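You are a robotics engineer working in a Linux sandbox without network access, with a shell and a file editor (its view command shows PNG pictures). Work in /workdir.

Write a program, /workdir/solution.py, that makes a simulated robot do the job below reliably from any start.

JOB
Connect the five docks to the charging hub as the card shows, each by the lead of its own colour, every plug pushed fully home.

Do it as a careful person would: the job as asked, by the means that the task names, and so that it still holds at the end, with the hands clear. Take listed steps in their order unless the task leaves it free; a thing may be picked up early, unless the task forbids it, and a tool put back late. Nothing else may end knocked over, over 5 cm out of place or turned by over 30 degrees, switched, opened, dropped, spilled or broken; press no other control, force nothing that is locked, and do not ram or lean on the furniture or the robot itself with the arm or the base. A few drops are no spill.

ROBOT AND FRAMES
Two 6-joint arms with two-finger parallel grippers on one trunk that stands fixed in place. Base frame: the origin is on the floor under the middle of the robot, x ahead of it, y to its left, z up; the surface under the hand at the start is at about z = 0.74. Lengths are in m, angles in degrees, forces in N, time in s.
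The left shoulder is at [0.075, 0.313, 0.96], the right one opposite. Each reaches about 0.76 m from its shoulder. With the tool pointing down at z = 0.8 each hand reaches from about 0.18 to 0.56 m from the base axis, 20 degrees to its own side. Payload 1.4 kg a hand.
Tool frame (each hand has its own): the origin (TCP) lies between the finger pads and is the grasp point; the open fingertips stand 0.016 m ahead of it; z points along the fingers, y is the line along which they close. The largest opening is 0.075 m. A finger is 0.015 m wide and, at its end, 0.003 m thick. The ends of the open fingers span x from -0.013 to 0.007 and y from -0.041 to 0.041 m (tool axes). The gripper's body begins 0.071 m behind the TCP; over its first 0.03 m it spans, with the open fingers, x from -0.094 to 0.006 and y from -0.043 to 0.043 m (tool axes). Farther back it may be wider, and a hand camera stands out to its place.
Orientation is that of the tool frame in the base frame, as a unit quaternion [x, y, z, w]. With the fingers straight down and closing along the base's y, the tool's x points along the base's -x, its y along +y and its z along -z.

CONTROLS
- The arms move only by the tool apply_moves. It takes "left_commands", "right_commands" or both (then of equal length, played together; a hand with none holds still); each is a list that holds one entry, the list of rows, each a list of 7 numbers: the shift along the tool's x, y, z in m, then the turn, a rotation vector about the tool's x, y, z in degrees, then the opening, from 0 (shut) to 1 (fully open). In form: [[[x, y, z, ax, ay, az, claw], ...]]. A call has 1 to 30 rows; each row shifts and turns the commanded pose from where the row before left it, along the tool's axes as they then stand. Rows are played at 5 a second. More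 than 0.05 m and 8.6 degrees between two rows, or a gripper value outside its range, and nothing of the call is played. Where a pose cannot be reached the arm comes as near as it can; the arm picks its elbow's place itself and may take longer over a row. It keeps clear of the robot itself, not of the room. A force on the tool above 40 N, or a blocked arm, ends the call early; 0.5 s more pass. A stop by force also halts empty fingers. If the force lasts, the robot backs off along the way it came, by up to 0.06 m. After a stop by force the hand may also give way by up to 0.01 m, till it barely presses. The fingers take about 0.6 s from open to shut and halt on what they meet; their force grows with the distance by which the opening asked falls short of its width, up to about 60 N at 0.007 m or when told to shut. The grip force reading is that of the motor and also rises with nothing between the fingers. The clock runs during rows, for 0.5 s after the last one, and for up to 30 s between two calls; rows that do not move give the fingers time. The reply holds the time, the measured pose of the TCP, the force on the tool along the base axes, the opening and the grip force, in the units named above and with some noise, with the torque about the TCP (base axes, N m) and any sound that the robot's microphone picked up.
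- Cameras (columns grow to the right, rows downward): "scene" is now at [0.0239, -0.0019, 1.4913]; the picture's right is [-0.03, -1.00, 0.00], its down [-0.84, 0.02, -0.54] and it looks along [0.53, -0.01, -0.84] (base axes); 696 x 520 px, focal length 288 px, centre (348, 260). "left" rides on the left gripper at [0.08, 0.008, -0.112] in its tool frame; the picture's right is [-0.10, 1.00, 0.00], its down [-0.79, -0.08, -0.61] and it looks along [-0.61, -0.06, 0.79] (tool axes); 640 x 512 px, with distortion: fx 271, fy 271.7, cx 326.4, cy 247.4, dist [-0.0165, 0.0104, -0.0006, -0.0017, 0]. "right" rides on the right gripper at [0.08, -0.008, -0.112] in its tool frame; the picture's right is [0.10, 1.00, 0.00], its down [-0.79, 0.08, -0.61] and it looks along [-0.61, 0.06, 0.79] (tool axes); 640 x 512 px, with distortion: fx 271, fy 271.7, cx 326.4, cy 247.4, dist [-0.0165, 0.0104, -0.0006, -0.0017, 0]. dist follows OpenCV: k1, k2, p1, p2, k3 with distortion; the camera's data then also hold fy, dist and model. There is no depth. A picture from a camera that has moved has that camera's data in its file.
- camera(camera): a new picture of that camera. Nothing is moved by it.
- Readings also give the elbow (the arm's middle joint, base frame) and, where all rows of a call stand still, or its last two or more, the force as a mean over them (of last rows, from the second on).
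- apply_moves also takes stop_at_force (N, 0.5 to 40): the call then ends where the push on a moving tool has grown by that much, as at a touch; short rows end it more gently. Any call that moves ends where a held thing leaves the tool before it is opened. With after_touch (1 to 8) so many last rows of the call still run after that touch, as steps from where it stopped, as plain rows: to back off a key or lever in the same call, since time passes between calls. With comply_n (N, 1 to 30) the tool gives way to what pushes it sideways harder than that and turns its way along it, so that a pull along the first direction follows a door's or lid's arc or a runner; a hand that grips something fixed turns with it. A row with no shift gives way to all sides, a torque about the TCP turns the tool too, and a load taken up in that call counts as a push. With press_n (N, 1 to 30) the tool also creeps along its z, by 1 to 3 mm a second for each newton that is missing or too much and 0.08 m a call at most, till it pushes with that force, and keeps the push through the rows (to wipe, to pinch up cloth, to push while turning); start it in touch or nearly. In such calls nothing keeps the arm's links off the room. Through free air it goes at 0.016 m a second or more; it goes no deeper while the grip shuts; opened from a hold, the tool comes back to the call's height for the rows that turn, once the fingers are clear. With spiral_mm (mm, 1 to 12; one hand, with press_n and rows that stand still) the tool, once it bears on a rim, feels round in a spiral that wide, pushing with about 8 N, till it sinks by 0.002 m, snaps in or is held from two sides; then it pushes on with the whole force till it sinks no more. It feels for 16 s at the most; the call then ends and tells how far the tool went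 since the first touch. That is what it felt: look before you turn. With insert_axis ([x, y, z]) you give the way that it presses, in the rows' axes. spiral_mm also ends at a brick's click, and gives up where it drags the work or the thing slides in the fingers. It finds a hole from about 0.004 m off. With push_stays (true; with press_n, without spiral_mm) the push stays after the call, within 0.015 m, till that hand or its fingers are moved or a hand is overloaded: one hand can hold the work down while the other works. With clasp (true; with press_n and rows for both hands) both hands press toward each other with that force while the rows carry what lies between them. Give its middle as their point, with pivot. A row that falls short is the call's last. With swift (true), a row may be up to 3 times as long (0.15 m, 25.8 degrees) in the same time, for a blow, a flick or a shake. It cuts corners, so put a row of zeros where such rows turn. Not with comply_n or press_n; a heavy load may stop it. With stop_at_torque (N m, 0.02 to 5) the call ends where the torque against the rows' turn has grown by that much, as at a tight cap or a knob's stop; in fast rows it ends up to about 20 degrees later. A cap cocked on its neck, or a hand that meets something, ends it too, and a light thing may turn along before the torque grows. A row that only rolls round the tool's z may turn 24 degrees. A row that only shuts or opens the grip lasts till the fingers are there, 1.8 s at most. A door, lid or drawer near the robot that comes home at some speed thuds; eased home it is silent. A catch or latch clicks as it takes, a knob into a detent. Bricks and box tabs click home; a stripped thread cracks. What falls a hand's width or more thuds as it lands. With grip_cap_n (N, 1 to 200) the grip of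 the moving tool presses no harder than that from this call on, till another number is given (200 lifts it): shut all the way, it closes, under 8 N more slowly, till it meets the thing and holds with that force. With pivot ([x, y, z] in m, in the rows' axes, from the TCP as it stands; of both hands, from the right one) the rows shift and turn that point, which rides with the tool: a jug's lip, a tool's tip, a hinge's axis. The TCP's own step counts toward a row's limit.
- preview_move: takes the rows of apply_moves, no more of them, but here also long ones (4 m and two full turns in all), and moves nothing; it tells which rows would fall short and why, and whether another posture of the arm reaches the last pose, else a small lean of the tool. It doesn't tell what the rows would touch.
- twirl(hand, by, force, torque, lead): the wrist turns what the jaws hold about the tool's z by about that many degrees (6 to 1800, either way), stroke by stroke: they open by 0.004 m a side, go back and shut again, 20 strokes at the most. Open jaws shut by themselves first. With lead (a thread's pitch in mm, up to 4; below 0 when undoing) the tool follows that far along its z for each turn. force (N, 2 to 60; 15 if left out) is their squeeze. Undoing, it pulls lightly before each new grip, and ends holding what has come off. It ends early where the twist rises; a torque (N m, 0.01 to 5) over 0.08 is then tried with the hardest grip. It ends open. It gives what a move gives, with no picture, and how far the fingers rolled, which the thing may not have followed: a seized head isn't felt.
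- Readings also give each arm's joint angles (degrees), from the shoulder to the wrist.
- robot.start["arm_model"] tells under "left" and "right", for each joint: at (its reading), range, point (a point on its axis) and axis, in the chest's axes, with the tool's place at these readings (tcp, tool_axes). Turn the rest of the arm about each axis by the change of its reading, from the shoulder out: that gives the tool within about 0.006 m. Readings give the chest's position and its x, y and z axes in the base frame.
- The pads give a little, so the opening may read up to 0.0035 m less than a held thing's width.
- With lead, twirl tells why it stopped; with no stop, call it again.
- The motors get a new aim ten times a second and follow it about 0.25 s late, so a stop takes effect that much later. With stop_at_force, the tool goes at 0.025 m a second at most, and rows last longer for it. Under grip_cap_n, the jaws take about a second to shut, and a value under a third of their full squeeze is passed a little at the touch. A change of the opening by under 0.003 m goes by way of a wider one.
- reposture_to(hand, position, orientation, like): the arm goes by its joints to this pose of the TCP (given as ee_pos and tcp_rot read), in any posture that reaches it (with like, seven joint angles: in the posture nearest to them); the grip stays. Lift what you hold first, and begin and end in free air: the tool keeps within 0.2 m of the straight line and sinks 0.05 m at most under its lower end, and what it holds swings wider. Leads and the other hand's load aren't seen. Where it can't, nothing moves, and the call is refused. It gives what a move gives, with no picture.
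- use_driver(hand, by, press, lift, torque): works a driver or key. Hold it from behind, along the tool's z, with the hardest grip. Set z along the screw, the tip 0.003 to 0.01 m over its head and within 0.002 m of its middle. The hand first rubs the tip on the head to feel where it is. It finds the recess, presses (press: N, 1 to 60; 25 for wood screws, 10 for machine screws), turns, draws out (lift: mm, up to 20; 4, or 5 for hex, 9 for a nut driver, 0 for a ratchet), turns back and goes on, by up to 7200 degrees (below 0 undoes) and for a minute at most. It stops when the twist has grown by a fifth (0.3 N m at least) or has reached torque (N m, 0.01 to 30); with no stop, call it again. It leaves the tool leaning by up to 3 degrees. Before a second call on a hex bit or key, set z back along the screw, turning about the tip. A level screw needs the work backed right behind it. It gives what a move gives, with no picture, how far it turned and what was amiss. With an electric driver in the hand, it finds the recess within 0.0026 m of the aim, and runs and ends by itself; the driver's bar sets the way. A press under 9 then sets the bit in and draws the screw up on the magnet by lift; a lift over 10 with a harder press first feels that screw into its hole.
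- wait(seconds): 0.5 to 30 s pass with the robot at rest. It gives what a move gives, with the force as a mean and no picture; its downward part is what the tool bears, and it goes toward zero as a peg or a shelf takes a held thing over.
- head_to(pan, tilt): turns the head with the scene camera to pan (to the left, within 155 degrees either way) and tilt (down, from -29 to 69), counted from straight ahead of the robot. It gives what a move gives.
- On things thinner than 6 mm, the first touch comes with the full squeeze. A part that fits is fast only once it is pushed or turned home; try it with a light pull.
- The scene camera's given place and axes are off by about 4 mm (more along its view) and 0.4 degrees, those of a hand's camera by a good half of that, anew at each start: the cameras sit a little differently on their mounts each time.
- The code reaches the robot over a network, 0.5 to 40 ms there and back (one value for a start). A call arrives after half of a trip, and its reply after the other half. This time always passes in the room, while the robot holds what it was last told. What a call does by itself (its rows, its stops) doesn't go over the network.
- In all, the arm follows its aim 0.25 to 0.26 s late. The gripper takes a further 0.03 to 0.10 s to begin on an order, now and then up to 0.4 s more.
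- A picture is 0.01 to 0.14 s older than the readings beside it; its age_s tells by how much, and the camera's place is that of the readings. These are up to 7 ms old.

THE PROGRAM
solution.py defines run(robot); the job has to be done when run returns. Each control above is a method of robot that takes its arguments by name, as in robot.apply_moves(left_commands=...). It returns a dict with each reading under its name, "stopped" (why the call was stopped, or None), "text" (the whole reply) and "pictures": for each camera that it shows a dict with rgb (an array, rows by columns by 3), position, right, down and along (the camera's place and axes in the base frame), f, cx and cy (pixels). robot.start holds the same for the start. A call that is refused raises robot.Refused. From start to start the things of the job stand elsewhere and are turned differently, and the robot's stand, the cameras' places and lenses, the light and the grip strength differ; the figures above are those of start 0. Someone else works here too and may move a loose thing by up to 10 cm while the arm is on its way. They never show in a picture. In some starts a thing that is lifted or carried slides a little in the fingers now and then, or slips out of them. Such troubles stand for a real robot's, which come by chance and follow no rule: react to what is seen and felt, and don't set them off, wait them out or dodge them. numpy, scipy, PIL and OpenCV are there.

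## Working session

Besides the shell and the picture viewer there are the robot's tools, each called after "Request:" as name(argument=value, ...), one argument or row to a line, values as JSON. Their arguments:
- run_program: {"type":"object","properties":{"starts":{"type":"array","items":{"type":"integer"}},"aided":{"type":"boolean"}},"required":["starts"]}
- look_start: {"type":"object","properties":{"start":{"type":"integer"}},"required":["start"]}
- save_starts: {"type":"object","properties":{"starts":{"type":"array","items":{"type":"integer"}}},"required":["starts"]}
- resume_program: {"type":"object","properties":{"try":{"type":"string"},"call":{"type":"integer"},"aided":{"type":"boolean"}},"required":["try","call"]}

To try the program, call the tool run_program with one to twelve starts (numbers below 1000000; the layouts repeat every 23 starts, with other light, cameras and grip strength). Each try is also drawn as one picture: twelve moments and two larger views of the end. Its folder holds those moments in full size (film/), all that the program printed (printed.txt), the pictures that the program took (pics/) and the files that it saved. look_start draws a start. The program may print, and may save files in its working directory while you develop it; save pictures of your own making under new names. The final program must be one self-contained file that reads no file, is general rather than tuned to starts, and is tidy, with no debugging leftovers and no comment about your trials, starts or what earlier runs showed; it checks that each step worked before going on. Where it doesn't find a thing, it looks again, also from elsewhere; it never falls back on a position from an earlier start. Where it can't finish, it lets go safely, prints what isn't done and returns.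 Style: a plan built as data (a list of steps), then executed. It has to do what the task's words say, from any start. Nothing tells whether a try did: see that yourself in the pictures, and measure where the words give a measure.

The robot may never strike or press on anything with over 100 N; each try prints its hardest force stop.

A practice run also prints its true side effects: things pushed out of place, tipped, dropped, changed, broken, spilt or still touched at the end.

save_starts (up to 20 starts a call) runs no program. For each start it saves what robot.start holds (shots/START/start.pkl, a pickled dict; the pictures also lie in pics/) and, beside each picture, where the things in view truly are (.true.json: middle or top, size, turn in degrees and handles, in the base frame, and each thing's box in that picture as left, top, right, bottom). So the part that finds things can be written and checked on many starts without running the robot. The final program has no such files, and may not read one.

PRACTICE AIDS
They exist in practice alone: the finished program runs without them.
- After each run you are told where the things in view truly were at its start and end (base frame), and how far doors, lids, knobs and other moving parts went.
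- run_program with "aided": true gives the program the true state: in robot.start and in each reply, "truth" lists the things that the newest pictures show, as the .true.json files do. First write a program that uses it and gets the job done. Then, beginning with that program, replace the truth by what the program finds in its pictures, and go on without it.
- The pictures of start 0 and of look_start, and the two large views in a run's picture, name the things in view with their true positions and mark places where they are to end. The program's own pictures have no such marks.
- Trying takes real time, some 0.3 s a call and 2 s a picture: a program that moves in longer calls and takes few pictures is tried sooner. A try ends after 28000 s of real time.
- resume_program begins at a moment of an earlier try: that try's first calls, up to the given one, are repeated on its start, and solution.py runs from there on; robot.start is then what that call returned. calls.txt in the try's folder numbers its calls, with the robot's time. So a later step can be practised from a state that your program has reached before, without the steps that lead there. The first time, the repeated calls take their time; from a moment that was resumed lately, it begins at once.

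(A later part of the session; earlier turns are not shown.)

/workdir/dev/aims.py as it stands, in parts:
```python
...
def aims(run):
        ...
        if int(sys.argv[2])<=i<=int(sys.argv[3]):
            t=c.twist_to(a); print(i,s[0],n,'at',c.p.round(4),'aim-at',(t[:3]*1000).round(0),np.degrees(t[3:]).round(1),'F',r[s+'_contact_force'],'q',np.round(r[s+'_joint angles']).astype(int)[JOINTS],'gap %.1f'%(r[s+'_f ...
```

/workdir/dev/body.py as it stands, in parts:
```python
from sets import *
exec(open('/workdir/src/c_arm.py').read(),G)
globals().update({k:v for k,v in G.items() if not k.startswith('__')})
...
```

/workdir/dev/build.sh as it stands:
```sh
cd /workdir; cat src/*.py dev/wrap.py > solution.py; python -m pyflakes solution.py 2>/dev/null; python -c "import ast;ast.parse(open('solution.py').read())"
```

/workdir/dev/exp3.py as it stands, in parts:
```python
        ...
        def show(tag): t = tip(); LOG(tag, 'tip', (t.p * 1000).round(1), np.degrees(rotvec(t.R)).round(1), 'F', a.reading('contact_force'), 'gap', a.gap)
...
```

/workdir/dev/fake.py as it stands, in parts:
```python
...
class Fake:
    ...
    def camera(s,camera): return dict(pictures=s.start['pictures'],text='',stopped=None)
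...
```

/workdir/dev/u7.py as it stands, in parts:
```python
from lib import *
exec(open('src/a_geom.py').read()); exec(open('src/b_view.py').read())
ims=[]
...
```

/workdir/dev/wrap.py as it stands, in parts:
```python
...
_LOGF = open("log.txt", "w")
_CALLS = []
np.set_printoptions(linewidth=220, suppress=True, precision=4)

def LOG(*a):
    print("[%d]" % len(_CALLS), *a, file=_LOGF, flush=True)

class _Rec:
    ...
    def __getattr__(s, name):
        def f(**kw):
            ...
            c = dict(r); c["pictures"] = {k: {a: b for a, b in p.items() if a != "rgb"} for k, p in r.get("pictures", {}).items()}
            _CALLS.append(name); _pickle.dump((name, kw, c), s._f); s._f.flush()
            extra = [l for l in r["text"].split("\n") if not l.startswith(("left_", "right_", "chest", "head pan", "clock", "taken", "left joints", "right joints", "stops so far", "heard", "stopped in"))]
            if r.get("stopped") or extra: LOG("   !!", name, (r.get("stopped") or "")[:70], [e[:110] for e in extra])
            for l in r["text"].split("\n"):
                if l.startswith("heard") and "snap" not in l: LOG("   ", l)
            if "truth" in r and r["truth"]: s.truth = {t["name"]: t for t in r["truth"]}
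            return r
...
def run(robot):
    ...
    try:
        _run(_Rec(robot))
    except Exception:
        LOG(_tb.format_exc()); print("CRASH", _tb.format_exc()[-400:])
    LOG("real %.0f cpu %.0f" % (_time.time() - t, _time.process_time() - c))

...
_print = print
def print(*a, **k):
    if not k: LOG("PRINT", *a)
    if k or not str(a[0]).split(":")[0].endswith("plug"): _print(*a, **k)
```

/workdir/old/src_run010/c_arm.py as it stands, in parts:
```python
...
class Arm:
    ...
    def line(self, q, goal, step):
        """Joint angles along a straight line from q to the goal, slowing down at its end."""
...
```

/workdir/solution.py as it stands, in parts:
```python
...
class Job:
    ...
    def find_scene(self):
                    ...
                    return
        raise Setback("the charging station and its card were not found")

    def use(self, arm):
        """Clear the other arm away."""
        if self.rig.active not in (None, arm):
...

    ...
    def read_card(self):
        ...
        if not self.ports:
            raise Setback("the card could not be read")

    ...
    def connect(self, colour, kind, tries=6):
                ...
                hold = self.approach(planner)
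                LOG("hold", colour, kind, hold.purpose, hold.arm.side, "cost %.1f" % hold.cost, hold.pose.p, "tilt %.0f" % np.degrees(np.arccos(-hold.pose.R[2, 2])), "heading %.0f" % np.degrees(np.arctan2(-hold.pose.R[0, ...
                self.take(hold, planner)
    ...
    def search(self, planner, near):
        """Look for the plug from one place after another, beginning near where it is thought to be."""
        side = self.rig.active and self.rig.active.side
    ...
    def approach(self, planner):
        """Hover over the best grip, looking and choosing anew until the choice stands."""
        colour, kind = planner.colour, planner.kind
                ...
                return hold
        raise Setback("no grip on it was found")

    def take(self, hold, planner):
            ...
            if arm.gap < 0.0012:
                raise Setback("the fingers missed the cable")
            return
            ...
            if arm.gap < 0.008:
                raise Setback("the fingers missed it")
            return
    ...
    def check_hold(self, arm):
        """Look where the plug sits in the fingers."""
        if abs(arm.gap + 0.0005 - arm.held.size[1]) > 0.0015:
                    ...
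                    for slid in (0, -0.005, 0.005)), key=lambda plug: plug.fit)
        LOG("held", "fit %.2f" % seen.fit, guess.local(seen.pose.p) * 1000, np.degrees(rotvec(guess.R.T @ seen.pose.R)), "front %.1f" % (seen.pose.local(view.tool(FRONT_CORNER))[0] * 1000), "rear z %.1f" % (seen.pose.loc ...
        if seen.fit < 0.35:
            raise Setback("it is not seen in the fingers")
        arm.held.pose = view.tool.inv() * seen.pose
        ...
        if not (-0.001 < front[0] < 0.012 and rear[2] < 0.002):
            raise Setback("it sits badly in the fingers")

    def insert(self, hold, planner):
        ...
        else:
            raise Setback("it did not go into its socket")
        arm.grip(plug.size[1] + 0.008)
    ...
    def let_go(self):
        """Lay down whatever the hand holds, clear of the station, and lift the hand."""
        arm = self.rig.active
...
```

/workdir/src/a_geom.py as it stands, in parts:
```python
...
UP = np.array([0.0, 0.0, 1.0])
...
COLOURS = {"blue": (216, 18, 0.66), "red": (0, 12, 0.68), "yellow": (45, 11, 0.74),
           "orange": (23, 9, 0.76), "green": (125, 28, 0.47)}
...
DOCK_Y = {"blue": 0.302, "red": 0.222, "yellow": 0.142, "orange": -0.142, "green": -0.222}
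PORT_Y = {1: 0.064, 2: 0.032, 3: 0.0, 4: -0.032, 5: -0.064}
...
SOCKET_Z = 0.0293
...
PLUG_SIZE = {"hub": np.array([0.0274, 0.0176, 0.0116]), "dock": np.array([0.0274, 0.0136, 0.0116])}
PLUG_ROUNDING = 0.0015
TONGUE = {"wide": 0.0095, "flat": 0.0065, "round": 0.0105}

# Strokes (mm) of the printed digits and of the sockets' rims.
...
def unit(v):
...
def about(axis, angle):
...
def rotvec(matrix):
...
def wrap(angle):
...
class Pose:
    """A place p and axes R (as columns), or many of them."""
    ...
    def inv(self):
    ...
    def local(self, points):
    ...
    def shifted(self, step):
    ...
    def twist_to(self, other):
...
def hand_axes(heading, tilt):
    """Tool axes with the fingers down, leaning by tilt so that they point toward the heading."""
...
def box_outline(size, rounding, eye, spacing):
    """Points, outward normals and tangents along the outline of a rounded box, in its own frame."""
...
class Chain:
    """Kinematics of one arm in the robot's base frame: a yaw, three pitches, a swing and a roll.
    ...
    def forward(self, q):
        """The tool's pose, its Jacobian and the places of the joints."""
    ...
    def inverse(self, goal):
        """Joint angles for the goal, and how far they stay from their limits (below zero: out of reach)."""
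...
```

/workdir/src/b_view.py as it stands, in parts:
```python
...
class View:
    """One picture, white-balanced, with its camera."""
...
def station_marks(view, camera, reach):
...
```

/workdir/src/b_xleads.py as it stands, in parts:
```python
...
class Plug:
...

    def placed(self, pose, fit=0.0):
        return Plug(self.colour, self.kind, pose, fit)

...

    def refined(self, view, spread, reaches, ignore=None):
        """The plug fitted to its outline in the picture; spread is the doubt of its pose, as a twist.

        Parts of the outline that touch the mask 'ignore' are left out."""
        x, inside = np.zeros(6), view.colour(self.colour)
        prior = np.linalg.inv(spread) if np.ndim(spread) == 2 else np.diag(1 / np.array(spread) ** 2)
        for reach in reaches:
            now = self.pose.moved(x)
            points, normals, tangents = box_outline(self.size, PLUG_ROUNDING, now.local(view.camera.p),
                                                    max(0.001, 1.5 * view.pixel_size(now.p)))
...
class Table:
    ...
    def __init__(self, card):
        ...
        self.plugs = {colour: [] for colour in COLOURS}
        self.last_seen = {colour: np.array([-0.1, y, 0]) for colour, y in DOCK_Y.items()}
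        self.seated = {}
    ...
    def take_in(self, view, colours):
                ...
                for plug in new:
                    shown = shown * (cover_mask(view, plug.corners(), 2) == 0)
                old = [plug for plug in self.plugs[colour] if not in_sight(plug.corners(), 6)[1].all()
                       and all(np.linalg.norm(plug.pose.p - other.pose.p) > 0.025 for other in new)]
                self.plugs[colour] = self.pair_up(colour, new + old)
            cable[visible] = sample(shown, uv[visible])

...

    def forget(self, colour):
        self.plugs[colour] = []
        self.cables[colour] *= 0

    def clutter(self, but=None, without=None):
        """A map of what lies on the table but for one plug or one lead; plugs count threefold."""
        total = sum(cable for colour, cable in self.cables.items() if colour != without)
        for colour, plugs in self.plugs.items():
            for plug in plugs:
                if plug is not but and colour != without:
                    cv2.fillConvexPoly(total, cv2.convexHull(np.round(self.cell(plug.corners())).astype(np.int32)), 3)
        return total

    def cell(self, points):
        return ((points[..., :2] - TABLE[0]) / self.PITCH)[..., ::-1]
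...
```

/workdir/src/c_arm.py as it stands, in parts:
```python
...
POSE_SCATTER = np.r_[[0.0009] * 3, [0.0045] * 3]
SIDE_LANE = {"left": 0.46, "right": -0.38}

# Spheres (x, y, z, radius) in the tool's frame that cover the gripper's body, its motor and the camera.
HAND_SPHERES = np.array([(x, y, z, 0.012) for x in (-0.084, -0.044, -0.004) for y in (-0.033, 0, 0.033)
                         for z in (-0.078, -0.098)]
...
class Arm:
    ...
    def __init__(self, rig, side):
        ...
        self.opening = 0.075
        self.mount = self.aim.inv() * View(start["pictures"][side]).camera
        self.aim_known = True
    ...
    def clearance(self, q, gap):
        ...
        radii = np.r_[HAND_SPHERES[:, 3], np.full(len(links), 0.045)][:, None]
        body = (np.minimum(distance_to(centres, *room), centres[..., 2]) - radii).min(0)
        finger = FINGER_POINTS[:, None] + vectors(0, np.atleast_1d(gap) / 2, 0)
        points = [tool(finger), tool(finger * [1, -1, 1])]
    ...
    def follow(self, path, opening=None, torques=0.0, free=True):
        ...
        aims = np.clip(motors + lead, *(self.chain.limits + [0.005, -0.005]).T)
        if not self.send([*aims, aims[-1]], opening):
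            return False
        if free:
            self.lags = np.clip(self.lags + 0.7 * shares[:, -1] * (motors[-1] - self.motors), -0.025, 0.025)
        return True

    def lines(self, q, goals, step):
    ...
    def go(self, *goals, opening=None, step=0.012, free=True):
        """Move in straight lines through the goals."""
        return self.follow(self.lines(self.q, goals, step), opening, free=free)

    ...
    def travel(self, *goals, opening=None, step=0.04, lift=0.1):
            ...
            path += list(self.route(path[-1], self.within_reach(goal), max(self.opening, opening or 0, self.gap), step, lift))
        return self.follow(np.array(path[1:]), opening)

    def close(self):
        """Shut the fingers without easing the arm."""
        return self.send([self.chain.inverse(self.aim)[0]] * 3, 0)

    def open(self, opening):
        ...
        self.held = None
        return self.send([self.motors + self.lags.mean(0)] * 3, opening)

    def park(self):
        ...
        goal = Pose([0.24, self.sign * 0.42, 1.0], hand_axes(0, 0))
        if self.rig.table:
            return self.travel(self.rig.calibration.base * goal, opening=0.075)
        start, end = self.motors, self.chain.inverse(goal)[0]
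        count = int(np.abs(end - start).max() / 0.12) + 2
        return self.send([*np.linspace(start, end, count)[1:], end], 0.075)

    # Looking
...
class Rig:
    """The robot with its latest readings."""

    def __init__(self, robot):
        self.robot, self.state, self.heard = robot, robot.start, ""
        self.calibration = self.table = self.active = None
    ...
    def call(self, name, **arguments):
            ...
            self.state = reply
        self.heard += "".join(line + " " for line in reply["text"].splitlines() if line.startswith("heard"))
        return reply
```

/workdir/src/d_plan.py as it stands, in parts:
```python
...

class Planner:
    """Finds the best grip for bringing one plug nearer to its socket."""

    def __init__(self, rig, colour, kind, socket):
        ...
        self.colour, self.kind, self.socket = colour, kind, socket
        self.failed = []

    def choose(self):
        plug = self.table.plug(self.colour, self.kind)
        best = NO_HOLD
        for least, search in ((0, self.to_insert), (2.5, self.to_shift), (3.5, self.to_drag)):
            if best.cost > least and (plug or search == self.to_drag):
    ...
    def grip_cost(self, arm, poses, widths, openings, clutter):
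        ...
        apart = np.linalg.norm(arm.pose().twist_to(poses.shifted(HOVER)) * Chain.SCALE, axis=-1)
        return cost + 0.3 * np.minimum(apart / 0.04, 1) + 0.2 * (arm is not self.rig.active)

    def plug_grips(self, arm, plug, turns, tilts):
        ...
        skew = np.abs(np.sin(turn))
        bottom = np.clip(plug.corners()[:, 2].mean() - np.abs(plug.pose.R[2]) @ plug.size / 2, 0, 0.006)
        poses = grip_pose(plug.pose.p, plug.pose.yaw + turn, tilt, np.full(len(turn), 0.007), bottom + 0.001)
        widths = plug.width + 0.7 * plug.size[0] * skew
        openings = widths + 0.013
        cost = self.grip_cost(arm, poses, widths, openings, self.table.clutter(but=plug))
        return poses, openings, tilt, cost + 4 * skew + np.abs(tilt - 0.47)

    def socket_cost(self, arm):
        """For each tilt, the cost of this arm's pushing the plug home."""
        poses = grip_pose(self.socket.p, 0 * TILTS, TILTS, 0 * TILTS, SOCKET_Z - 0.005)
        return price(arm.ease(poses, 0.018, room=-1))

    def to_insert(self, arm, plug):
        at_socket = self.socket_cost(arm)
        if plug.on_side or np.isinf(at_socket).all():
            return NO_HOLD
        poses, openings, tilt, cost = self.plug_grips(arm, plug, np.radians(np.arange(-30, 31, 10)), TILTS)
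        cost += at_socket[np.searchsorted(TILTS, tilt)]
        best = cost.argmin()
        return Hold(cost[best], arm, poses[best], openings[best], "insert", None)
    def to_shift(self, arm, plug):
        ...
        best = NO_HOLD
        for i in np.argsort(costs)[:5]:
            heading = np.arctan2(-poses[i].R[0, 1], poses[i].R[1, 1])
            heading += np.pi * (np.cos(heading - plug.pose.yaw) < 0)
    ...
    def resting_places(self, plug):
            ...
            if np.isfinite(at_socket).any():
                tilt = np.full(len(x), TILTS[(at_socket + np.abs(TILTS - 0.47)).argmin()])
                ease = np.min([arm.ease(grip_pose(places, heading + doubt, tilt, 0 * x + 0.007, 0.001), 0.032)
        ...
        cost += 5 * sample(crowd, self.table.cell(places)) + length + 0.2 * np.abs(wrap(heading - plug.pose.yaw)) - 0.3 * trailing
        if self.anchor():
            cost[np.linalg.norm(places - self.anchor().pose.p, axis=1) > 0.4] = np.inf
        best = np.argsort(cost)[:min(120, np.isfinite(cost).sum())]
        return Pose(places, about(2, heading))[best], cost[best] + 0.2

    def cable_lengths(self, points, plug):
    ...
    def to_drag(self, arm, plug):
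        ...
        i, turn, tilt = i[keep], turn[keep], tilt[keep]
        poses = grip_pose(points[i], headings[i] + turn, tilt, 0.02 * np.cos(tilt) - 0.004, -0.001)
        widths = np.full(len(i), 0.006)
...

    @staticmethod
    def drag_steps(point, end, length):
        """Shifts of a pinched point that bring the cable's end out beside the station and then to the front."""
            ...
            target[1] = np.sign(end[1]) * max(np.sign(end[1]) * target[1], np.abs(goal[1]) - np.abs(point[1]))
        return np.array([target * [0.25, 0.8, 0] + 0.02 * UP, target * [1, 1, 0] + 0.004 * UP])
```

View /workdir/dev/v.png

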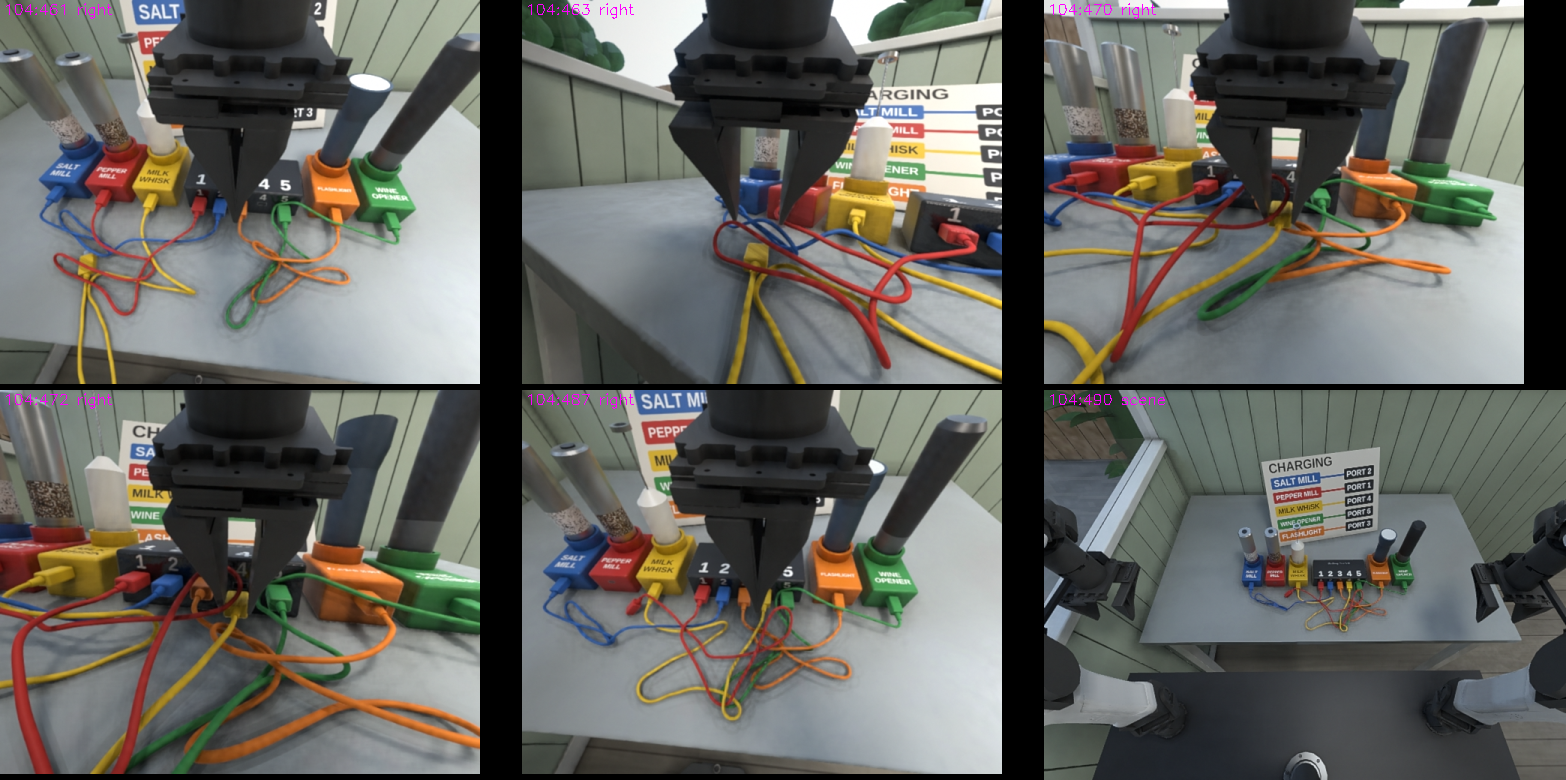

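```bash
cd /workdir; . dev/env.sh; python - <<'E'
import re
def sub(path, pairs):
    s=open(path).read()
    for a,b in pairs:
        assert s.count(a)==1,(path,a,s.count(a))
        s=s.replace(a,b)
    open(path,'w').write(s)
sub('src/c_arm.py',[
('SIDE_LANE = {"left": 0.46, "right": -0.38}\n','SIDE_LANE = {"left": 0.46, "right": -0.38}\n# The plate that the arms stand on, as a box in the base frame.\nPLATFORM = (np.array([[-1, -1, -1]]), np.array([[0.152, 1, 0.855]]), 0)\n'),
('        body = (np.minimum(distance_to(centres, *room), centres[..., 2]) - radii).min(0)\n',
 '        body = (np.min([distance_to(centres, *room), distance_to(base.local(centres), *PLATFORM), centres[..., 2]], 0)\n                - radii).min(0)\n'),
('''        if not self.send([*aims, aims[-1]], opening):
            return False
        if free:
            self.lags = np.clip(self.lags + 0.7 * shares[:, -1] * (motors[-1] - self.motors), -0.025, 0.025)
        return True
''','''        arrived = self.send([*aims, aims[-1]], opening)
        if free and not arrived:
            raise Setback(f"the {self.side} arm stopped short: {self.rig.state['stopped'] or 'out of reach'}")
        if free:
            self.lags = np.clip(self.lags + 0.7 * shares[:, -1] * (motors[-1] - self.motors), -0.025, 0.025)
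'''),
('        return self.follow(self.lines(self.q, goals, step), opening, free=free)','        self.follow(self.lines(self.q, goals, step), opening, free=free)'),
('        return self.follow(np.array(path[1:]), opening)','        self.follow(np.array(path[1:]), opening)'),
('''    def close(self):
        """Shut the fingers without easing the arm."""
        return self.send([self.chain.inverse(self.aim)[0]] * 3, 0)
''','''    def close(self, opening=0.0):
        """Shut the fingers without easing the arm."""
        self.send([self.chain.inverse(self.aim)[0]] * 3, opening)
'''),
('        return self.send([self.motors + self.lags.mean(0)] * 3, opening)','        self.send([self.motors + self.lags.mean(0)] * 3, opening)'),
('''        if self.rig.table:
            return self.travel(self.rig.calibration.base * goal, opening=0.075)
        start, end = self.motors, self.chain.inverse(goal)[0]
        count = int(np.abs(end - start).max() / 0.12) + 2
        return self.send([*np.linspace(start, end, count)[1:], end], 0.075)
''','''        if self.rig.table:
            self.travel(self.rig.calibration.base * goal, opening=0.075)
        else:
            start, end = self.motors, self.chain.inverse(goal)[0]
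            self.send([*np.linspace(start, end, int(np.abs(end - start).max() / 0.12) + 2)[1:], end], 0.075)
'''),
('''    """The robot with its latest readings."""
''','''    """The robot with its latest readings, and how many plugs it has heard snap in and pop out."""
'''),
('self.robot, self.state, self.heard = robot, robot.start, ""','self.robot, self.state, self.snaps, self.pops = robot, robot.start, 0, 0'),
('''        self.heard += "".join(line + " " for line in reply["text"].splitlines() if line.startswith("heard"))
''','''        heard = " ".join(line for line in reply["text"].splitlines() if line.startswith("heard"))
        self.snaps += heard.count("snap")
        self.pops += heard.count("pop")
'''),
])
sub('src/b_xleads.py',[
('''    def refined(self, view, spread, reaches, ignore=None):
        """The plug fitted to its outline in the picture; spread is the doubt of its pose, as a twist.

        Parts of the outline that touch the mask 'ignore' are left out."""
        x, inside = np.zeros(6), view.colour(self.colour)
        prior = np.linalg.inv(spread) if np.ndim(spread) == 2 else np.diag(1 / np.array(spread) ** 2)
''','''    def refined(self, view, spread, reaches, ignore=None, sunk=0.0):
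        """The plug fitted to its outline in the picture; spread is the covariance of its pose, as a twist.

        Parts of the outline that touch the mask 'ignore' are left out; the finger pads hide 'sunk' of its width."""
        x, inside, prior = np.zeros(6), view.colour(self.colour), np.linalg.inv(spread)
'''),
('box_outline(self.size, PLUG_ROUNDING, now.local(view.camera.p),','box_outline(self.size - [0, sunk, 0], PLUG_ROUNDING, now.local(view.camera.p),'),
('''                    shown = shown * (cover_mask(view, plug.corners(), 2) == 0)
''','''                    shown = shown * (cover_mask(view, plug.corners(), 2) == 0)
                    for known in self.plugs[colour]:
                        if np.linalg.norm(plug.pose.p - known.pose.p) < 0.012 and known.fit > plug.fit:
                            plug.kind, plug.fit = known.kind, known.fit
'''),
('''    def forget(self, colour):
        self.plugs[colour] = []
        self.cables[colour] *= 0

    def clutter(self, but=None, without=None):
        """A map of what lies on the table but for one plug or one lead; plugs count threefold."""
        total = sum(cable for colour, cable in self.cables.items() if colour != without)
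        for colour, plugs in self.plugs.items():
            for plug in plugs:
                if plug is not but and colour != without:
                    cv2.fillConvexPoly(total, cv2.convexHull(np.round(self.cell(plug.corners())).astype(np.int32)), 3)
        return total
''','''    def forget(self, colour):
        """The lead is about to move."""
        self.last_seen.update({(colour, plug.kind): plug.pose.p for plug in self.plugs[colour]})
        self.plugs[colour] = []
        self.cables[colour] *= 0

    def clutter(self, but=None):
        """A map of what lies on the table but for one plug; plugs count threefold."""
        total = sum(self.cables.values())
        for plug in sum(self.plugs.values(), []):
            if plug is not but:
                cv2.fillConvexPoly(total, cv2.convexHull(np.round(self.cell(plug.corners())).astype(np.int32)), 3)
        return total
'''),
('self.last_seen = {colour: np.array([-0.1, y, 0]) for colour, y in DOCK_Y.items()}','self.last_seen = {(colour, kind): np.array([0, 2 * y, 0]) for colour, y in DOCK_Y.items() for kind in PLUG_SIZE}'),
])
sub('src/a_geom.py',[('PLUG_ROUNDING = 0.0015\n','PLUG_ROUNDING = 0.0015\nLEAD_LENGTH = 0.55\n')])
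sub('src/d_plan.py',[
('''    def choose(self):
        plug = self.table.plug(self.colour, self.kind)
        best = NO_HOLD
''','''    def choose(self, inertia=0.3):
        """The best hold; inertia is the cost of leaving the place where the hand is."""
        plug = self.table.plug(self.colour, self.kind)
        best, self.inertia = NO_HOLD, inertia
'''),
('        self.failed = []\n','        self.failed, self.inertia = [], 0\n'),
('cost + 0.3 * np.minimum(apart / 0.04, 1)','cost + self.inertia * np.minimum(apart / 0.04, 1)'),
('cost + 4 * skew + np.abs(tilt - 0.47)','cost + 4 * skew + tilt_cost(tilt)'),
('TILTS[(at_socket + np.abs(TILTS - 0.47)).argmin()]','TILTS[(at_socket + tilt_cost(TILTS)).argmin()]'),
('''class Planner:
''','''def tilt_cost(tilt):
    return 3 * np.abs(tilt - np.radians(25))


def socket_cost(arm, socket):
    """For each tilt, the cost of this arm's pushing a plug home."""
    return price(arm.ease(grip_pose(socket.p, 0 * TILTS, TILTS, 0 * TILTS, SOCKET_Z - 0.005), 0.018, room=-1))


class Planner:
'''),
('''    def socket_cost(self, arm):
        """For each tilt, the cost of this arm's pushing the plug home."""
        poses = grip_pose(self.socket.p, 0 * TILTS, TILTS, 0 * TILTS, SOCKET_Z - 0.005)
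        return price(arm.ease(poses, 0.018, room=-1))

''',''),
('''        at_socket = self.socket_cost(arm)
        if plug.on_side''','''        at_socket = socket_cost(arm, self.socket)
        if plug.on_side'''),
('''            at_socket = self.socket_cost(arm)
''','''            at_socket = socket_cost(arm, self.socket)
'''),
('''        bottom = np.clip(plug.corners()[:, 2].mean() - np.abs(plug.pose.R[2]) @ plug.size / 2, 0, 0.006)
        poses = grip_pose(plug.pose.p, plug.pose.yaw + turn, tilt, np.full(len(turn), 0.007), bottom + 0.001)
''','''        poses = grip_pose(plug.pose.p, plug.pose.yaw + turn, tilt, np.full(len(turn), 0.007), 0.001)
'''),
('''        for i in np.argsort(costs)[:5]:
''','''        for i in np.argsort(costs)[:min(5, np.isfinite(costs).sum())]:
'''),
('''        poses, openings, tilt, cost = self.plug_grips(arm, plug, np.radians(np.arange(-30, 31, 10)), TILTS)
        cost += at_socket[np.searchsorted(TILTS, tilt)]
''','''        poses, openings, tilt, cost = self.plug_grips(arm, plug, np.radians(np.arange(-30, 31, 10)), TILTS)
        cost += at_socket[np.searchsorted(TILTS, tilt)] + 2 / 3 * tilt_cost(tilt)
'''),
('cost + 4 * skew + tilt_cost(tilt)','cost + 4 * skew + tilt_cost(tilt) / 3'),
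('0.02 * np.cos(tilt) - 0.004, -0.001)','0.02 * np.cos(tilt) - 0.004, 0.001)'),
('''    @staticmethod
    def drag_steps(point, end, length):''','''    def drag_steps(self, point, end, length):'''),
('''        return np.array([target * [0.25, 0.8, 0]''','''        if self.anchor():
            tether = (point + target - self.anchor().pose.p) * [1, 1, 0]
            slack = max(LEAD_LENGTH - length - 0.06, np.linalg.norm(point - self.anchor().pose.p))
            target -= unit(tether) * max(np.linalg.norm(tether) - slack, 0)
        return np.array([target * [0.25, 0.8, 0]'''),
])
s=open('dev/wrap.py').read()
s=s.replace('''            for l in r["text"].split("\\n"):
                if l.startswith("heard") and "snap" not in l: LOG("   ", l)
''','''            for l in r["text"].split("\\n"):
                if l.startswith("heard"): LOG("   ", l)
            if r.get("clock", 0) > _CAP: raise KeyboardInterrupt
''').replace('_CALLS = []\n','_CALLS = []\n_CAP = 800\n').replace('''    except Exception:
        LOG(_tb''','''    except KeyboardInterrupt:
        print("CAPPED")
    except Exception:
        LOG(_tb''').replace('print("[%d]" % len(_CALLS), *a','print("[%d %.0f]" % (len(_CALLS), _CLOCK[0]), *a').replace('_CAP = 800\n','_CAP = 800\n_CLOCK = [0]\n').replace('            _CALLS.append(name);','            _CLOCK[0] = r.get("clock", _CLOCK[0]); _CALLS.append(name);')
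open('dev/wrap.py','w').write(s)
E
cat > src/e_job.py <<'E'


# ---------------------------------------------------------------- the job

# From where each hand looks over the table: its place and tilt, and the middle of what it sees well.
LOOKOUTS = [("left", (-0.11, 0.37, 0.17), 0, (-0.1, 0.37)), ("left", (0.04, 0.47, 0.16), 22, (0.13, 0.42)),
            ("left", (-0.11, 0.14, 0.17), 0, (-0.1, 0.14)), ("right", (-0.11, -0.3, 0.17), 0, (-0.1, -0.3)),
            ("right", (0.04, -0.4, 0.16), 22, (0.13, -0.35)), ("right", (-0.11, -0.07, 0.17), 0, (-0.1, -0.07))]
# Sideways and upward offsets for successive tries at a socket.
NUDGES = np.array([(0, 0), (0, -0.002), (0, 0.002), (0.0015, 0), (-0.0015, 0)])
# How a plug may have moved in the fingers: the first guess along it and upward, the doubt of those two
# and of its pitch, and by how much that guess has to fit better than the others.
SLIDES = [(0, 0, 0.003, 0.0007, 0.04, 0), (-0.005, 0, 0.003, 0.0007, 0.04, 0.02), (0.005, 0, 0.003, 0.0007, 0.04, 0.02),
          (0, 0, 0.003, 0.003, 0.12, 0.12), (0, -0.004, 0.003, 0.003, 0.12, 0.12)]


class Job:
    def __init__(self, robot):
        self.rig = Rig(robot)
        self.table = self.ports = None
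        self.planners = {}
        self.inspected = 0

    def carry_out(self, plan):
        """Run the steps in their order, each up to its number of tries. True if all of them worked."""
        return all([self.attempt(*step) for step in plan])

    def attempt(self, tries, action, *arguments):
        for _ in range(tries):
            try:
                if action(*arguments) is not False:
                    return True
            except Setback as setback:
                print(f"{action.__name__} {' '.join(map(str, arguments))}: {setback}")
                self.let_go()
        return False

    def socket(self, colour, kind):
        return Pose([0, PORT_Y[self.ports[colour]] if kind == "hub" else DOCK_Y[colour], SOCKET_Z])

    def missing(self):
        return [(colour, kind) for colour in COLOURS for kind in PLUG_SIZE
                if not self.table or (colour, kind) not in self.table.seated]

    def use(self, arm):
        """Clear the other arm away."""
        if self.rig.active not in (None, arm):
            self.rig.active.park()
        self.rig.active = arm
        return arm

    def park(self, side):
        self.rig.arms[side].park()
        if self.rig.active is self.rig.arms[side]:
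            self.rig.active = None

    # Getting to know the scene

    def find_scene(self):
        for pan, tilt in ((0, 58), (-10, 50), (10, 64), (0, 45)):
            self.rig.call("head_to", pan=pan, tilt=tilt)
            view = View(self.rig.call("camera", camera="scene")["pictures"]["scene"])
            station = find_station(view)
            if station:
                view.camera = station.inv() * view.camera
                card = Card(view)
                if card.match > 0.45:
                    card.read(view)
                    self.rig.calibration = Calibration(station)
                    self.rig.table = self.table = Table(card)
                    return
        raise Setback("the charging station and its card were not found")

    def calibrate(self, side):
        arm, mount = self.use(self.rig.arms[side]), None
        for y in (0.06, 0.12, 0.0, 0.18):
            arm.travel(Pose([-0.12, 0.02 + arm.sign * y, 0.05], hand_axes(0, np.radians(20))), opening=0.075)
            if not mount:
                mount = fit_fingertips(View(self.rig.call("camera", camera=side)["pictures"][side]), arm.mount)
                arm.mount = mount or arm.mount
            if arm.look().fixed and mount:
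                return
        raise Setback("the hand's camera could not be calibrated")

    def look_over(self, number):
        side, place, tilt, _ = LOOKOUTS[number]
        arm = self.use(self.rig.arms[side])
        arm.travel(Pose(place, hand_axes(0, np.radians(tilt))), opening=0)
        view = arm.look()
        self.table.take_in(view, {colour for colour, _ in self.missing()})
        if not self.table.card.ports():
            self.table.card.read(view)
        LOG("seen", number, self.table.show())

    def read_card(self):
        card = self.table.card
        for y in (0.0, 0.08, -0.08, 0.16):
            if card.ports():
                break
            arm = self.use(self.rig.arms["right" if card.place[1] + y < 0.15 else "left"])
            arm.travel(Pose([-0.08, card.place[1] + y - 0.03, 0.2], hand_axes(0, np.radians(25))), opening=0)
            card.read(arm.look())
        self.ports = card.ports()
        if not self.ports:
            raise Setback("the card could not be read")

    def rank(self, colour):
        """Leads on the left come first, and on each side those that no other lead lies in the way of."""
        places = [plug.pose.p for plug in self.table.plugs[colour]] or [np.array([1, DOCK_Y[colour]])]
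        return places[0][1] < 0, min(place[0] + 0.5 * abs(place[1]) for place in places)

    # Getting hold of a plug

    def connect(self, colour, kind):
        """Take the plug and bring it to its socket, or at least nearer. True once it is seated."""
        if (colour, kind) not in self.table.seated:
            planner = self.planners.setdefault((colour, kind), Planner(self.rig, colour, kind, self.socket(colour, kind)))
            hold = self.approach(planner)
            LOG("HOLD", colour, kind, hold.purpose, hold.arm.side, "cost %.1f" % hold.cost, hold.pose.p, "tilt %.0f" % np.degrees(np.arccos(-hold.pose.R[2, 2])), "heading %.0f" % np.degrees(np.arctan2(-hold.pose.R[0, 1], hold.pose.R[1, 1])), [w.p for w in hold.way or []])
            planner.failed.append(hold.pose)
            {"insert": self.insert, "shift": self.shift, "drag": self.drag}[hold.purpose](hold, planner)
            planner.failed.pop()
        return (colour, kind) in self.table.seated

    def search(self, colour, kind):
        """Look for the plug from one place after another, beginning near where it is thought to be."""
        side, near = self.rig.active and self.rig.active.side, self.table.last_seen[colour, kind][:2]
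        for number in np.argsort([np.linalg.norm(out[3] - near) + 0.1 * (out[0] != side) for out in LOOKOUTS]):
            self.look_over(number)
            if self.table.plug(colour, kind):
                return

    def approach(self, planner):
        """Hover over the best grip, looking and choosing anew until the choice stands."""
        colour, kind = planner.colour, planner.kind
        hold, searched = planner.choose() if self.table.plug(colour, kind) else NO_HOLD, False
        for turn in range(6):
            if not (hold.purpose or searched):
                self.search(colour, kind)
                hold, searched = planner.choose(), True
            if not hold.purpose:
                break
            arm, hover, plug = self.use(hold.arm), hold.pose.shifted(HOVER), self.table.plug(colour, kind)
            arm.travel(hover, opening=hold.opening, lift=0.07)
            self.table.take_in(arm.look(), [colour])
            LOG("hover", hold.purpose, self.table.show(colour), (arm.pose().p - hover.p) * 1000)
            if plug and not self.table.plug(colour, kind):
                self.table.last_seen[colour, kind] = plug.pose.p
                hold, searched = NO_HOLD, False
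                continue
            hold = planner.choose(0.3 + 0.6 * turn)
            if hold.arm is arm and np.linalg.norm(hover.twist_to(hold.pose.shifted(HOVER)) * Chain.SCALE) < 0.035:
                return hold
        raise Setback("no grip on it was found")

    @staticmethod
    def touch_down(hold, press):
        """Bring the open fingers down until they lie on the table."""
        arm, above = hold.arm, hold.pose.shifted(0.003 * UP)
        for _ in range(3):
            arm.go(hold.pose.shifted(0.018 * UP), above, opening=hold.opening)
            LOG("   down", above.local(arm.pose().p) * 1000)
            if np.linalg.norm((arm.pose().p - above.p)[:2]) < 0.003:
                break
        arm.go(hold.pose.shifted(-press * UP), free=False)

    def pick_up(self, hold, planner):
        """Close the fingers on the plug and lift it off the table."""
        arm, plug = hold.arm, self.table.plug(planner.colour, planner.kind)
        self.touch_down(hold, 0.005)
        arm.close()
        tool = arm.pose()
        height = tool(REAR_CORNER)[2]
        LOG("took", "gap %.1f" % (arm.gap * 1000), (tool.p - hold.pose.p) * 1000, "height %.1f" % (height * 1000), "plug z %.1f" % (plug.pose.p[2] * 1000))
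        self.table.forget(plug.colour)
        if arm.gap < 0.008:
            raise Setback("the fingers missed it")
        side = tool.R[:, 1] * np.sign(tool.R[:, 1] @ np.cross(UP, plug.pose.R[:, 0]))
        ahead = unit(np.cross(side, UP))
        place = np.r_[plug.pose.p[:2], plug.size[2] / 2 + (height if height < 0.0025 else 0)]
        arm.held = plug.placed(tool.inv() * Pose(place, np.c_[ahead, side, np.cross(ahead, side)]))
        arm.held.pose.p[1] = 0
        arm.go(hold.pose.shifted(0.02 * UP))

    def check_hold(self, arm):
        """Look where the plug sits in the fingers."""
        plug = arm.held
        if not plug.fills(arm.gap):
            raise Setback(f"the fingers are {arm.gap * 1000:.1f} mm apart, which is not its width")
        view = arm.look()
        guess, ignore, fits = view.tool * plug.pose, dock_mask(view, plug.colour), []
        for along, up, doubt_along, doubt_up, doubt_pitch, handicap in SLIDES:
            modes = np.diag([doubt_along, 0.0006, doubt_up, 0.015, doubt_pitch, 0.015]) @ np.kron(np.eye(2), guess.R.T)
            fits.append(plug.placed(guess * Pose([along, 0, up])).refined(view, modes.T @ modes, (6, 3, 2), ignore, 0.0004))
            fits[-1].fit -= handicap
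        seen = max(fits, key=lambda fitted: fitted.fit)
        front, rear = seen.pose.local(view.tool(np.array([FRONT_CORNER, REAR_CORNER])))
        LOG("held", fits.index(seen), "fit %.2f" % seen.fit, (guess.local(seen.pose.p) * 1000).round(1), np.degrees(rotvec(guess.R.T @ seen.pose.R)).round(1), "front %.1f" % (front[0] * 1000), "rear z %.1f" % (rear[2] * 1000), "| free %.2f" % (fits[3].fit + 0.12), (guess.local(fits[3].pose.p) * 1000).round(1))
        if seen.fit < 0.3:
            raise Setback("it is not seen in the fingers")
        plug.pose = view.tool.inv() * seen.pose
        if not (-0.004 < front[0] < 0.0125 and rear[2] < 0.003):
            raise Setback("it sits badly in the fingers")

    # Plugging in

    def at_socket(self, plug, depth, sideways=0.0, up=0.0):
        """The pose of the hand that holds the plug with the tongue's tip that deep in its socket."""
        offset = [depth - plug.tongue - plug.size[0] / 2, sideways, up]
        return self.socket(plug.colour, plug.kind).shifted(offset) * plug.pose.inv()

    def insert(self, hold, planner):
        self.pick_up(hold, planner)
        arm, plug = hold.arm, hold.arm.held
        for _, kind in [key for key in self.missing() if key[0] == plug.colour]:
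            if Plug(plug.colour, kind, plug.pose).fills(arm.gap):
                plug.kind = kind
        self.check_hold(arm)
        # The plug leads the way, so that its cable trails straight behind it, and turns only near the socket.
        port = self.socket(plug.colour, plug.kind).p[1]
        across = hold.pose.p[1] - port
        via = Pose([-0.085, port + 0.1 * np.sign(across), 0.047], about(2, -0.87 * np.sign(across))) * plug.pose.inv()
        vias = [via] if abs(across) > 0.15 and arm.ease(via[None], arm.gap)[0] > 0 else []
        waiting = (-0.035 if plug.kind == "hub" else -0.07, 0, 0.018)
        self.table.last_seen[plug.colour, plug.kind] = (hold.pose.p + [-0.1, port, 0]) / 2
        arm.travel(*vias, self.at_socket(plug, *waiting), step=0.025, lift=0.06)
        for nudge in NUDGES:
            self.check_hold(arm)
            self.line_up(arm, nudge)
            if self.push(arm, nudge):
                return self.leave(arm)
            arm.go(self.at_socket(plug, -0.012, *nudge), self.at_socket(plug, *waiting))
        raise Setback("it did not go into its socket")

    def line_up(self, arm, nudge):
        """Bring the tongue right before its socket."""
        before, front = (self.at_socket(arm.held, depth, *nudge) for depth in (-0.017, -0.007))
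        arm.go(before, front)
        arm.look()
        for _ in range(3):
            LOG("front", (arm.pose().p - front.p) * 1000)
            if np.linalg.norm((arm.pose().p - front.p)[1:]) < 0.0012:
                return
            arm.go(before, front, step=0.008)

    def push(self, arm, nudge=(0, 0)):
        """Feel whether the tongue enters, then push harder and harder. True if the plug snaps home."""
        plug, snaps = arm.held, self.rig.snaps

        def press(depth, forces):
            q = arm.solve(self.at_socket(plug, depth, *nudge))[0]
            tool, jac, _ = arm.chain.forward(q)
            way = self.rig.calibration.base.R[0]
            torques = np.outer(forces, np.r_[way, np.cross(tool.R @ plug.pose.p, way)] @ jac)
            arm.follow(np.tile(q, (len(forces), 1)), torques=torques, free=False)
            tip = arm.pose().p - self.at_socket(plug, 0, *nudge).p
            LOG("   push", max(forces), (tip * 1000).round(1), "tongue %.1f" % (plug.tongue * 1000))
            return tip

        tip = press(0.002, [0, 2, 4.5, 7, 7])
        if tip[0] > 0.002 and np.linalg.norm(tip[1:]) < 0.006:
            for force in (16, 22, 27):
                if self.rig.snaps == snaps:
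                    press(plug.tongue, force * np.array([0.45, 0.75, 1, 1, 0.7, 0.35, 0]))
        return self.rig.snaps > snaps

    def leave(self, arm):
        """Let go of a seated plug."""
        plug = arm.held
        self.table.seated[plug.colour, plug.kind] = plug.placed(self.socket(plug.colour, plug.kind).shifted([-plug.size[0] / 2, 0, 0]))
        LOG("SEATED", plug.colour, plug.kind)
        arm.open(plug.size[1] + 0.008)
        arm.go(arm.pose().shifted([-0.006, 0, 0.025]), step=0.01)

    # Moving a plug that cannot be taken straight to its socket

    def shift(self, hold, planner):
        self.pick_up(hold, planner)
        arm, plug, end = hold.arm, hold.arm.held, hold.way[0]
        self.table.last_seen[plug.colour, plug.kind] = (hold.pose.p + end.p) / 2
        arm.travel(end.shifted(HOVER), step=0.025, lift=0.06)
        arm.go(end, free=False)
        lying = arm.pose() * plug.pose
        self.table.plugs[plug.colour] = [plug.placed(Pose([*lying.p[:2], plug.size[2] / 2], about(2, lying.yaw)))]
        self.release(arm, hold.opening)

    def drag(self, hold, planner):
        arm, end = hold.arm, hold.way[-1]
        self.touch_down(hold, 0.008)
        arm.close(0.0005)
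        LOG("pinched", "gap %.1f" % (arm.gap * 1000), (arm.pose().p - hold.pose.p) * 1000)
        if arm.gap < 0.0013:
            raise Setback("the fingers missed the cable")
        self.table.forget(planner.colour)
        self.table.last_seen[planner.colour, planner.kind] += end.p - hold.pose.p
        arm.go(hold.pose.shifted(0.015 * UP), *hold.way[:-1], end.shifted(0.016 * UP), end, step=0.02, free=False)
        LOG("dragged", "gap %.1f" % (arm.gap * 1000))
        self.release(arm, hold.opening)

    @staticmethod
    def release(arm, opening):
        arm.open(opening)
        arm.go(arm.pose().shifted(HOVER), free=False)

    def let_go(self):
        """Lay down whatever the hand holds, clear of the station, and lift the hand."""
        arm = self.rig.active
        if arm is None:
            return
        tool = arm.pose()
        if arm.held:
            self.table.last_seen[arm.held.colour, arm.held.kind] = tool.p
        if arm.held and arm.gap > 0.008 and tool.p[2] > 0.028:
            back = min(-0.1 - tool.p[0], 0) if -0.27 < tool.p[1] < 0.35 else 0
            lowest = min(tool(REAR_CORNER)[2], tool(arm.held.corners())[:, 2].min())
            arm.go(tool.shifted([back, 0, 0]), tool.shifted([back, 0, 0.002 - lowest]), free=False)
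        if arm.held or arm.pose().p[2] < 0.05:
            self.release(arm, max(arm.opening, arm.gap + 0.01))
        arm.regain_aim()

    # Making sure

    def best_arm(self, socket):
        """The arm and the tilt that suit a socket best."""
        costs = [(cost, side, tilt) for side, arm in self.rig.arms.items()
                 for cost, tilt in zip(socket_cost(arm, socket) + tilt_cost(TILTS) + 0.5 * (arm is not self.rig.active), TILTS)]
        _, side, tilt = min(costs)
        return self.use(self.rig.arms[side]), tilt

    def some_came_out(self):
        return self.rig.snaps - self.rig.pops < len(self.table.seated)

    def check_sounds(self):
        if self.some_came_out():
            self.inspect()

    def inspect(self):
        """Look for empty sockets; if that does not explain what was heard, try one plug after another."""
        if self.inspected == self.rig.snaps + self.rig.pops:
            return
        for y in sorted((-0.182, 0, 0.222), key=lambda y: y * (-self.rig.active.sign if self.rig.active else 1)):
            arm, _ = self.best_arm(Pose([0, y, SOCKET_Z]))
            arm.travel(Pose([-0.04, y, 0.1], hand_axes(0, np.radians(20))), opening=0)
            view = arm.look()
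            for place in station_marks(view, view.camera, 2)[:, :3]:
                for key in list(self.table.seated):
                    if np.allclose(place, self.socket(*key).p):
                        LOG("EMPTY", key)
                        self.unseat(*key)
        for plug in reversed(list(self.table.seated.values())):
            if self.some_came_out():
                self.press_home(plug)
        self.rig.pops = self.rig.snaps - len(self.table.seated)
        self.inspected = self.rig.snaps + self.rig.pops

    def unseat(self, colour, kind):
        self.table.last_seen[colour, kind] = self.table.seated.pop((colour, kind)).pose.p - [0.06, 0, 0]

    def press_home(self, plug):
        arm, tilt = self.best_arm(self.socket(plug.colour, plug.kind))
        pose = grip_pose(plug.pose.p, 0.0, tilt, 0.0, SOCKET_Z - 0.005)
        arm.travel(pose.shifted(HOVER), opening=plug.size[1] + 0.008)
        arm.look()
        arm.go(pose.shifted(0.018 * UP), pose, free=False)
        arm.close()
        LOG("PRESS", plug.colour, plug.kind, "gap %.1f" % (arm.gap * 1000))
        if plug.fills(arm.gap):
            arm.held = plug.placed(arm.pose().inv() * plug.pose)
            self.push(arm)
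            self.leave(arm)
        else:
            self.unseat(plug.colour, plug.kind)
            self.release(arm, plug.size[1] + 0.008)


def run(robot):
    job = Job(robot)
    # A step is the number of tries it gets, an action and its arguments.
    finding = [(1, job.park, "left"), (1, job.park, "right"), (2, job.find_scene)]
    survey = [(2, job.calibrate, "right"), (2, job.look_over, 4), (2, job.look_over, 3),
              (2, job.calibrate, "left"), (2, job.look_over, 1), (2, job.look_over, 0), (2, job.read_card)]
    ending = [(3, job.park, "left"), (3, job.park, "right")]
    if job.carry_out(finding) and job.carry_out(survey):
        wiring = [step for colour in sorted(COLOURS, key=job.rank) for kind in ("hub", "dock")
                  for step in ((6, job.connect, colour, kind), (2, job.check_sounds))]
        job.carry_out((wiring + [(2, job.inspect)]) * 3)
    job.carry_out(ending)
    print("Not connected:", ", ".join(f"the {colour} {kind} plug" for colour, kind in job.missing()) or "nothing")
E
python - <<'E'
s=open('/workdir/src/b_xleads.py').read()
s=s.replace('''    def placed(self, pose, fit=0.0):
''','''    def fills(self, gap):
        """Is this what the gripper reads when it holds the plug by its narrow sides?"""
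        return abs(gap + 0.0005 - self.size[1]) < 0.0012

    def placed(self, pose, fit=0.0):
''')
open('/workdir/src/b_xleads.py','w').write(s)
s=open('/workdir/dev/wrap.py').read()
s=s.replace('if k or not str(a[0]).split(":")[0].endswith("plug"): _print(*a, **k)','if k or not str(a[0]).startswith("connect"): _print(*a, **k)')
open('/workdir/dev/wrap.py','w').write(s)
E
sh dev/build.sh; cat dev/fake.py | head -60
```

```text
# crude offline stand-in for the robot: perfect motion, start pictures only
from lib import *
class Fake:
    class Refused(Exception): pass
    def __init__(s,n,G):
        s.G=G; s.start=pickle.load(open(f'shots/{n}/start.pkl','rb')); s.state=dict(s.start); s.rows=0
        s.ch={k:G['Chain'](s.start['arm_model'][k],G['Pose'](s.start['chest position'],np.array(s.start['chest axes']).T)) for k in('left','right')}
    def apply_moves(s,**kw):
        G=s.G; st=s.state=dict(s.state); st['stopped']=None; st['text']=''
        for k in('left','right'):
            if k+'_commands' not in kw: continue
            P=G['Pose'](st[k+'_ee_pos'],G['Rotation'].from_quat(st[k+'_tcp_rot']).as_matrix()); q=np.radians(st[k+'_joint angles'])[G['JOINTS']]
            for r in kw[k+'_commands'][0]:
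                assert np.linalg.norm(r[:3])<=0.05 and np.linalg.norm(r[3:6])<=8.6
                P=P*G['Pose'](r[:3],G['rot'](np.radians(r[3:6]))); q,m=s.ch[k].inverse(P,q); s.rows+=1
                if m>0.002: print('short',m)
            st[k+'_ee_pos']=list(P.p); st[k+'_tcp_rot']=list(G['Rotation'].from_matrix(P.R).as_quat()); a=np.zeros(7); a[G['JOINTS']]=np.degrees(q); st[k+'_joint angles']=list(a); st[k+'_finger_gap']=r[6]*0.075
            print(k,len(kw[k+'_commands'][0]),P.p,a.round(0))
        return st
    def head_to(s,**kw): return dict(s.state,text='',stopped=None)
    def camera(s,camera): return dict(pictures=s.start['pictures'],text='',stopped=None)
if __name__=='__main__':
    import sys,time
    G={}; exec(open('solution.py').read().split('import pickle as _pickle')[0],G); G['LOG']=print
    t=time.time(); G['run'](Fake(int(sys.argv[1]),G)); print(time.time()-t)
```

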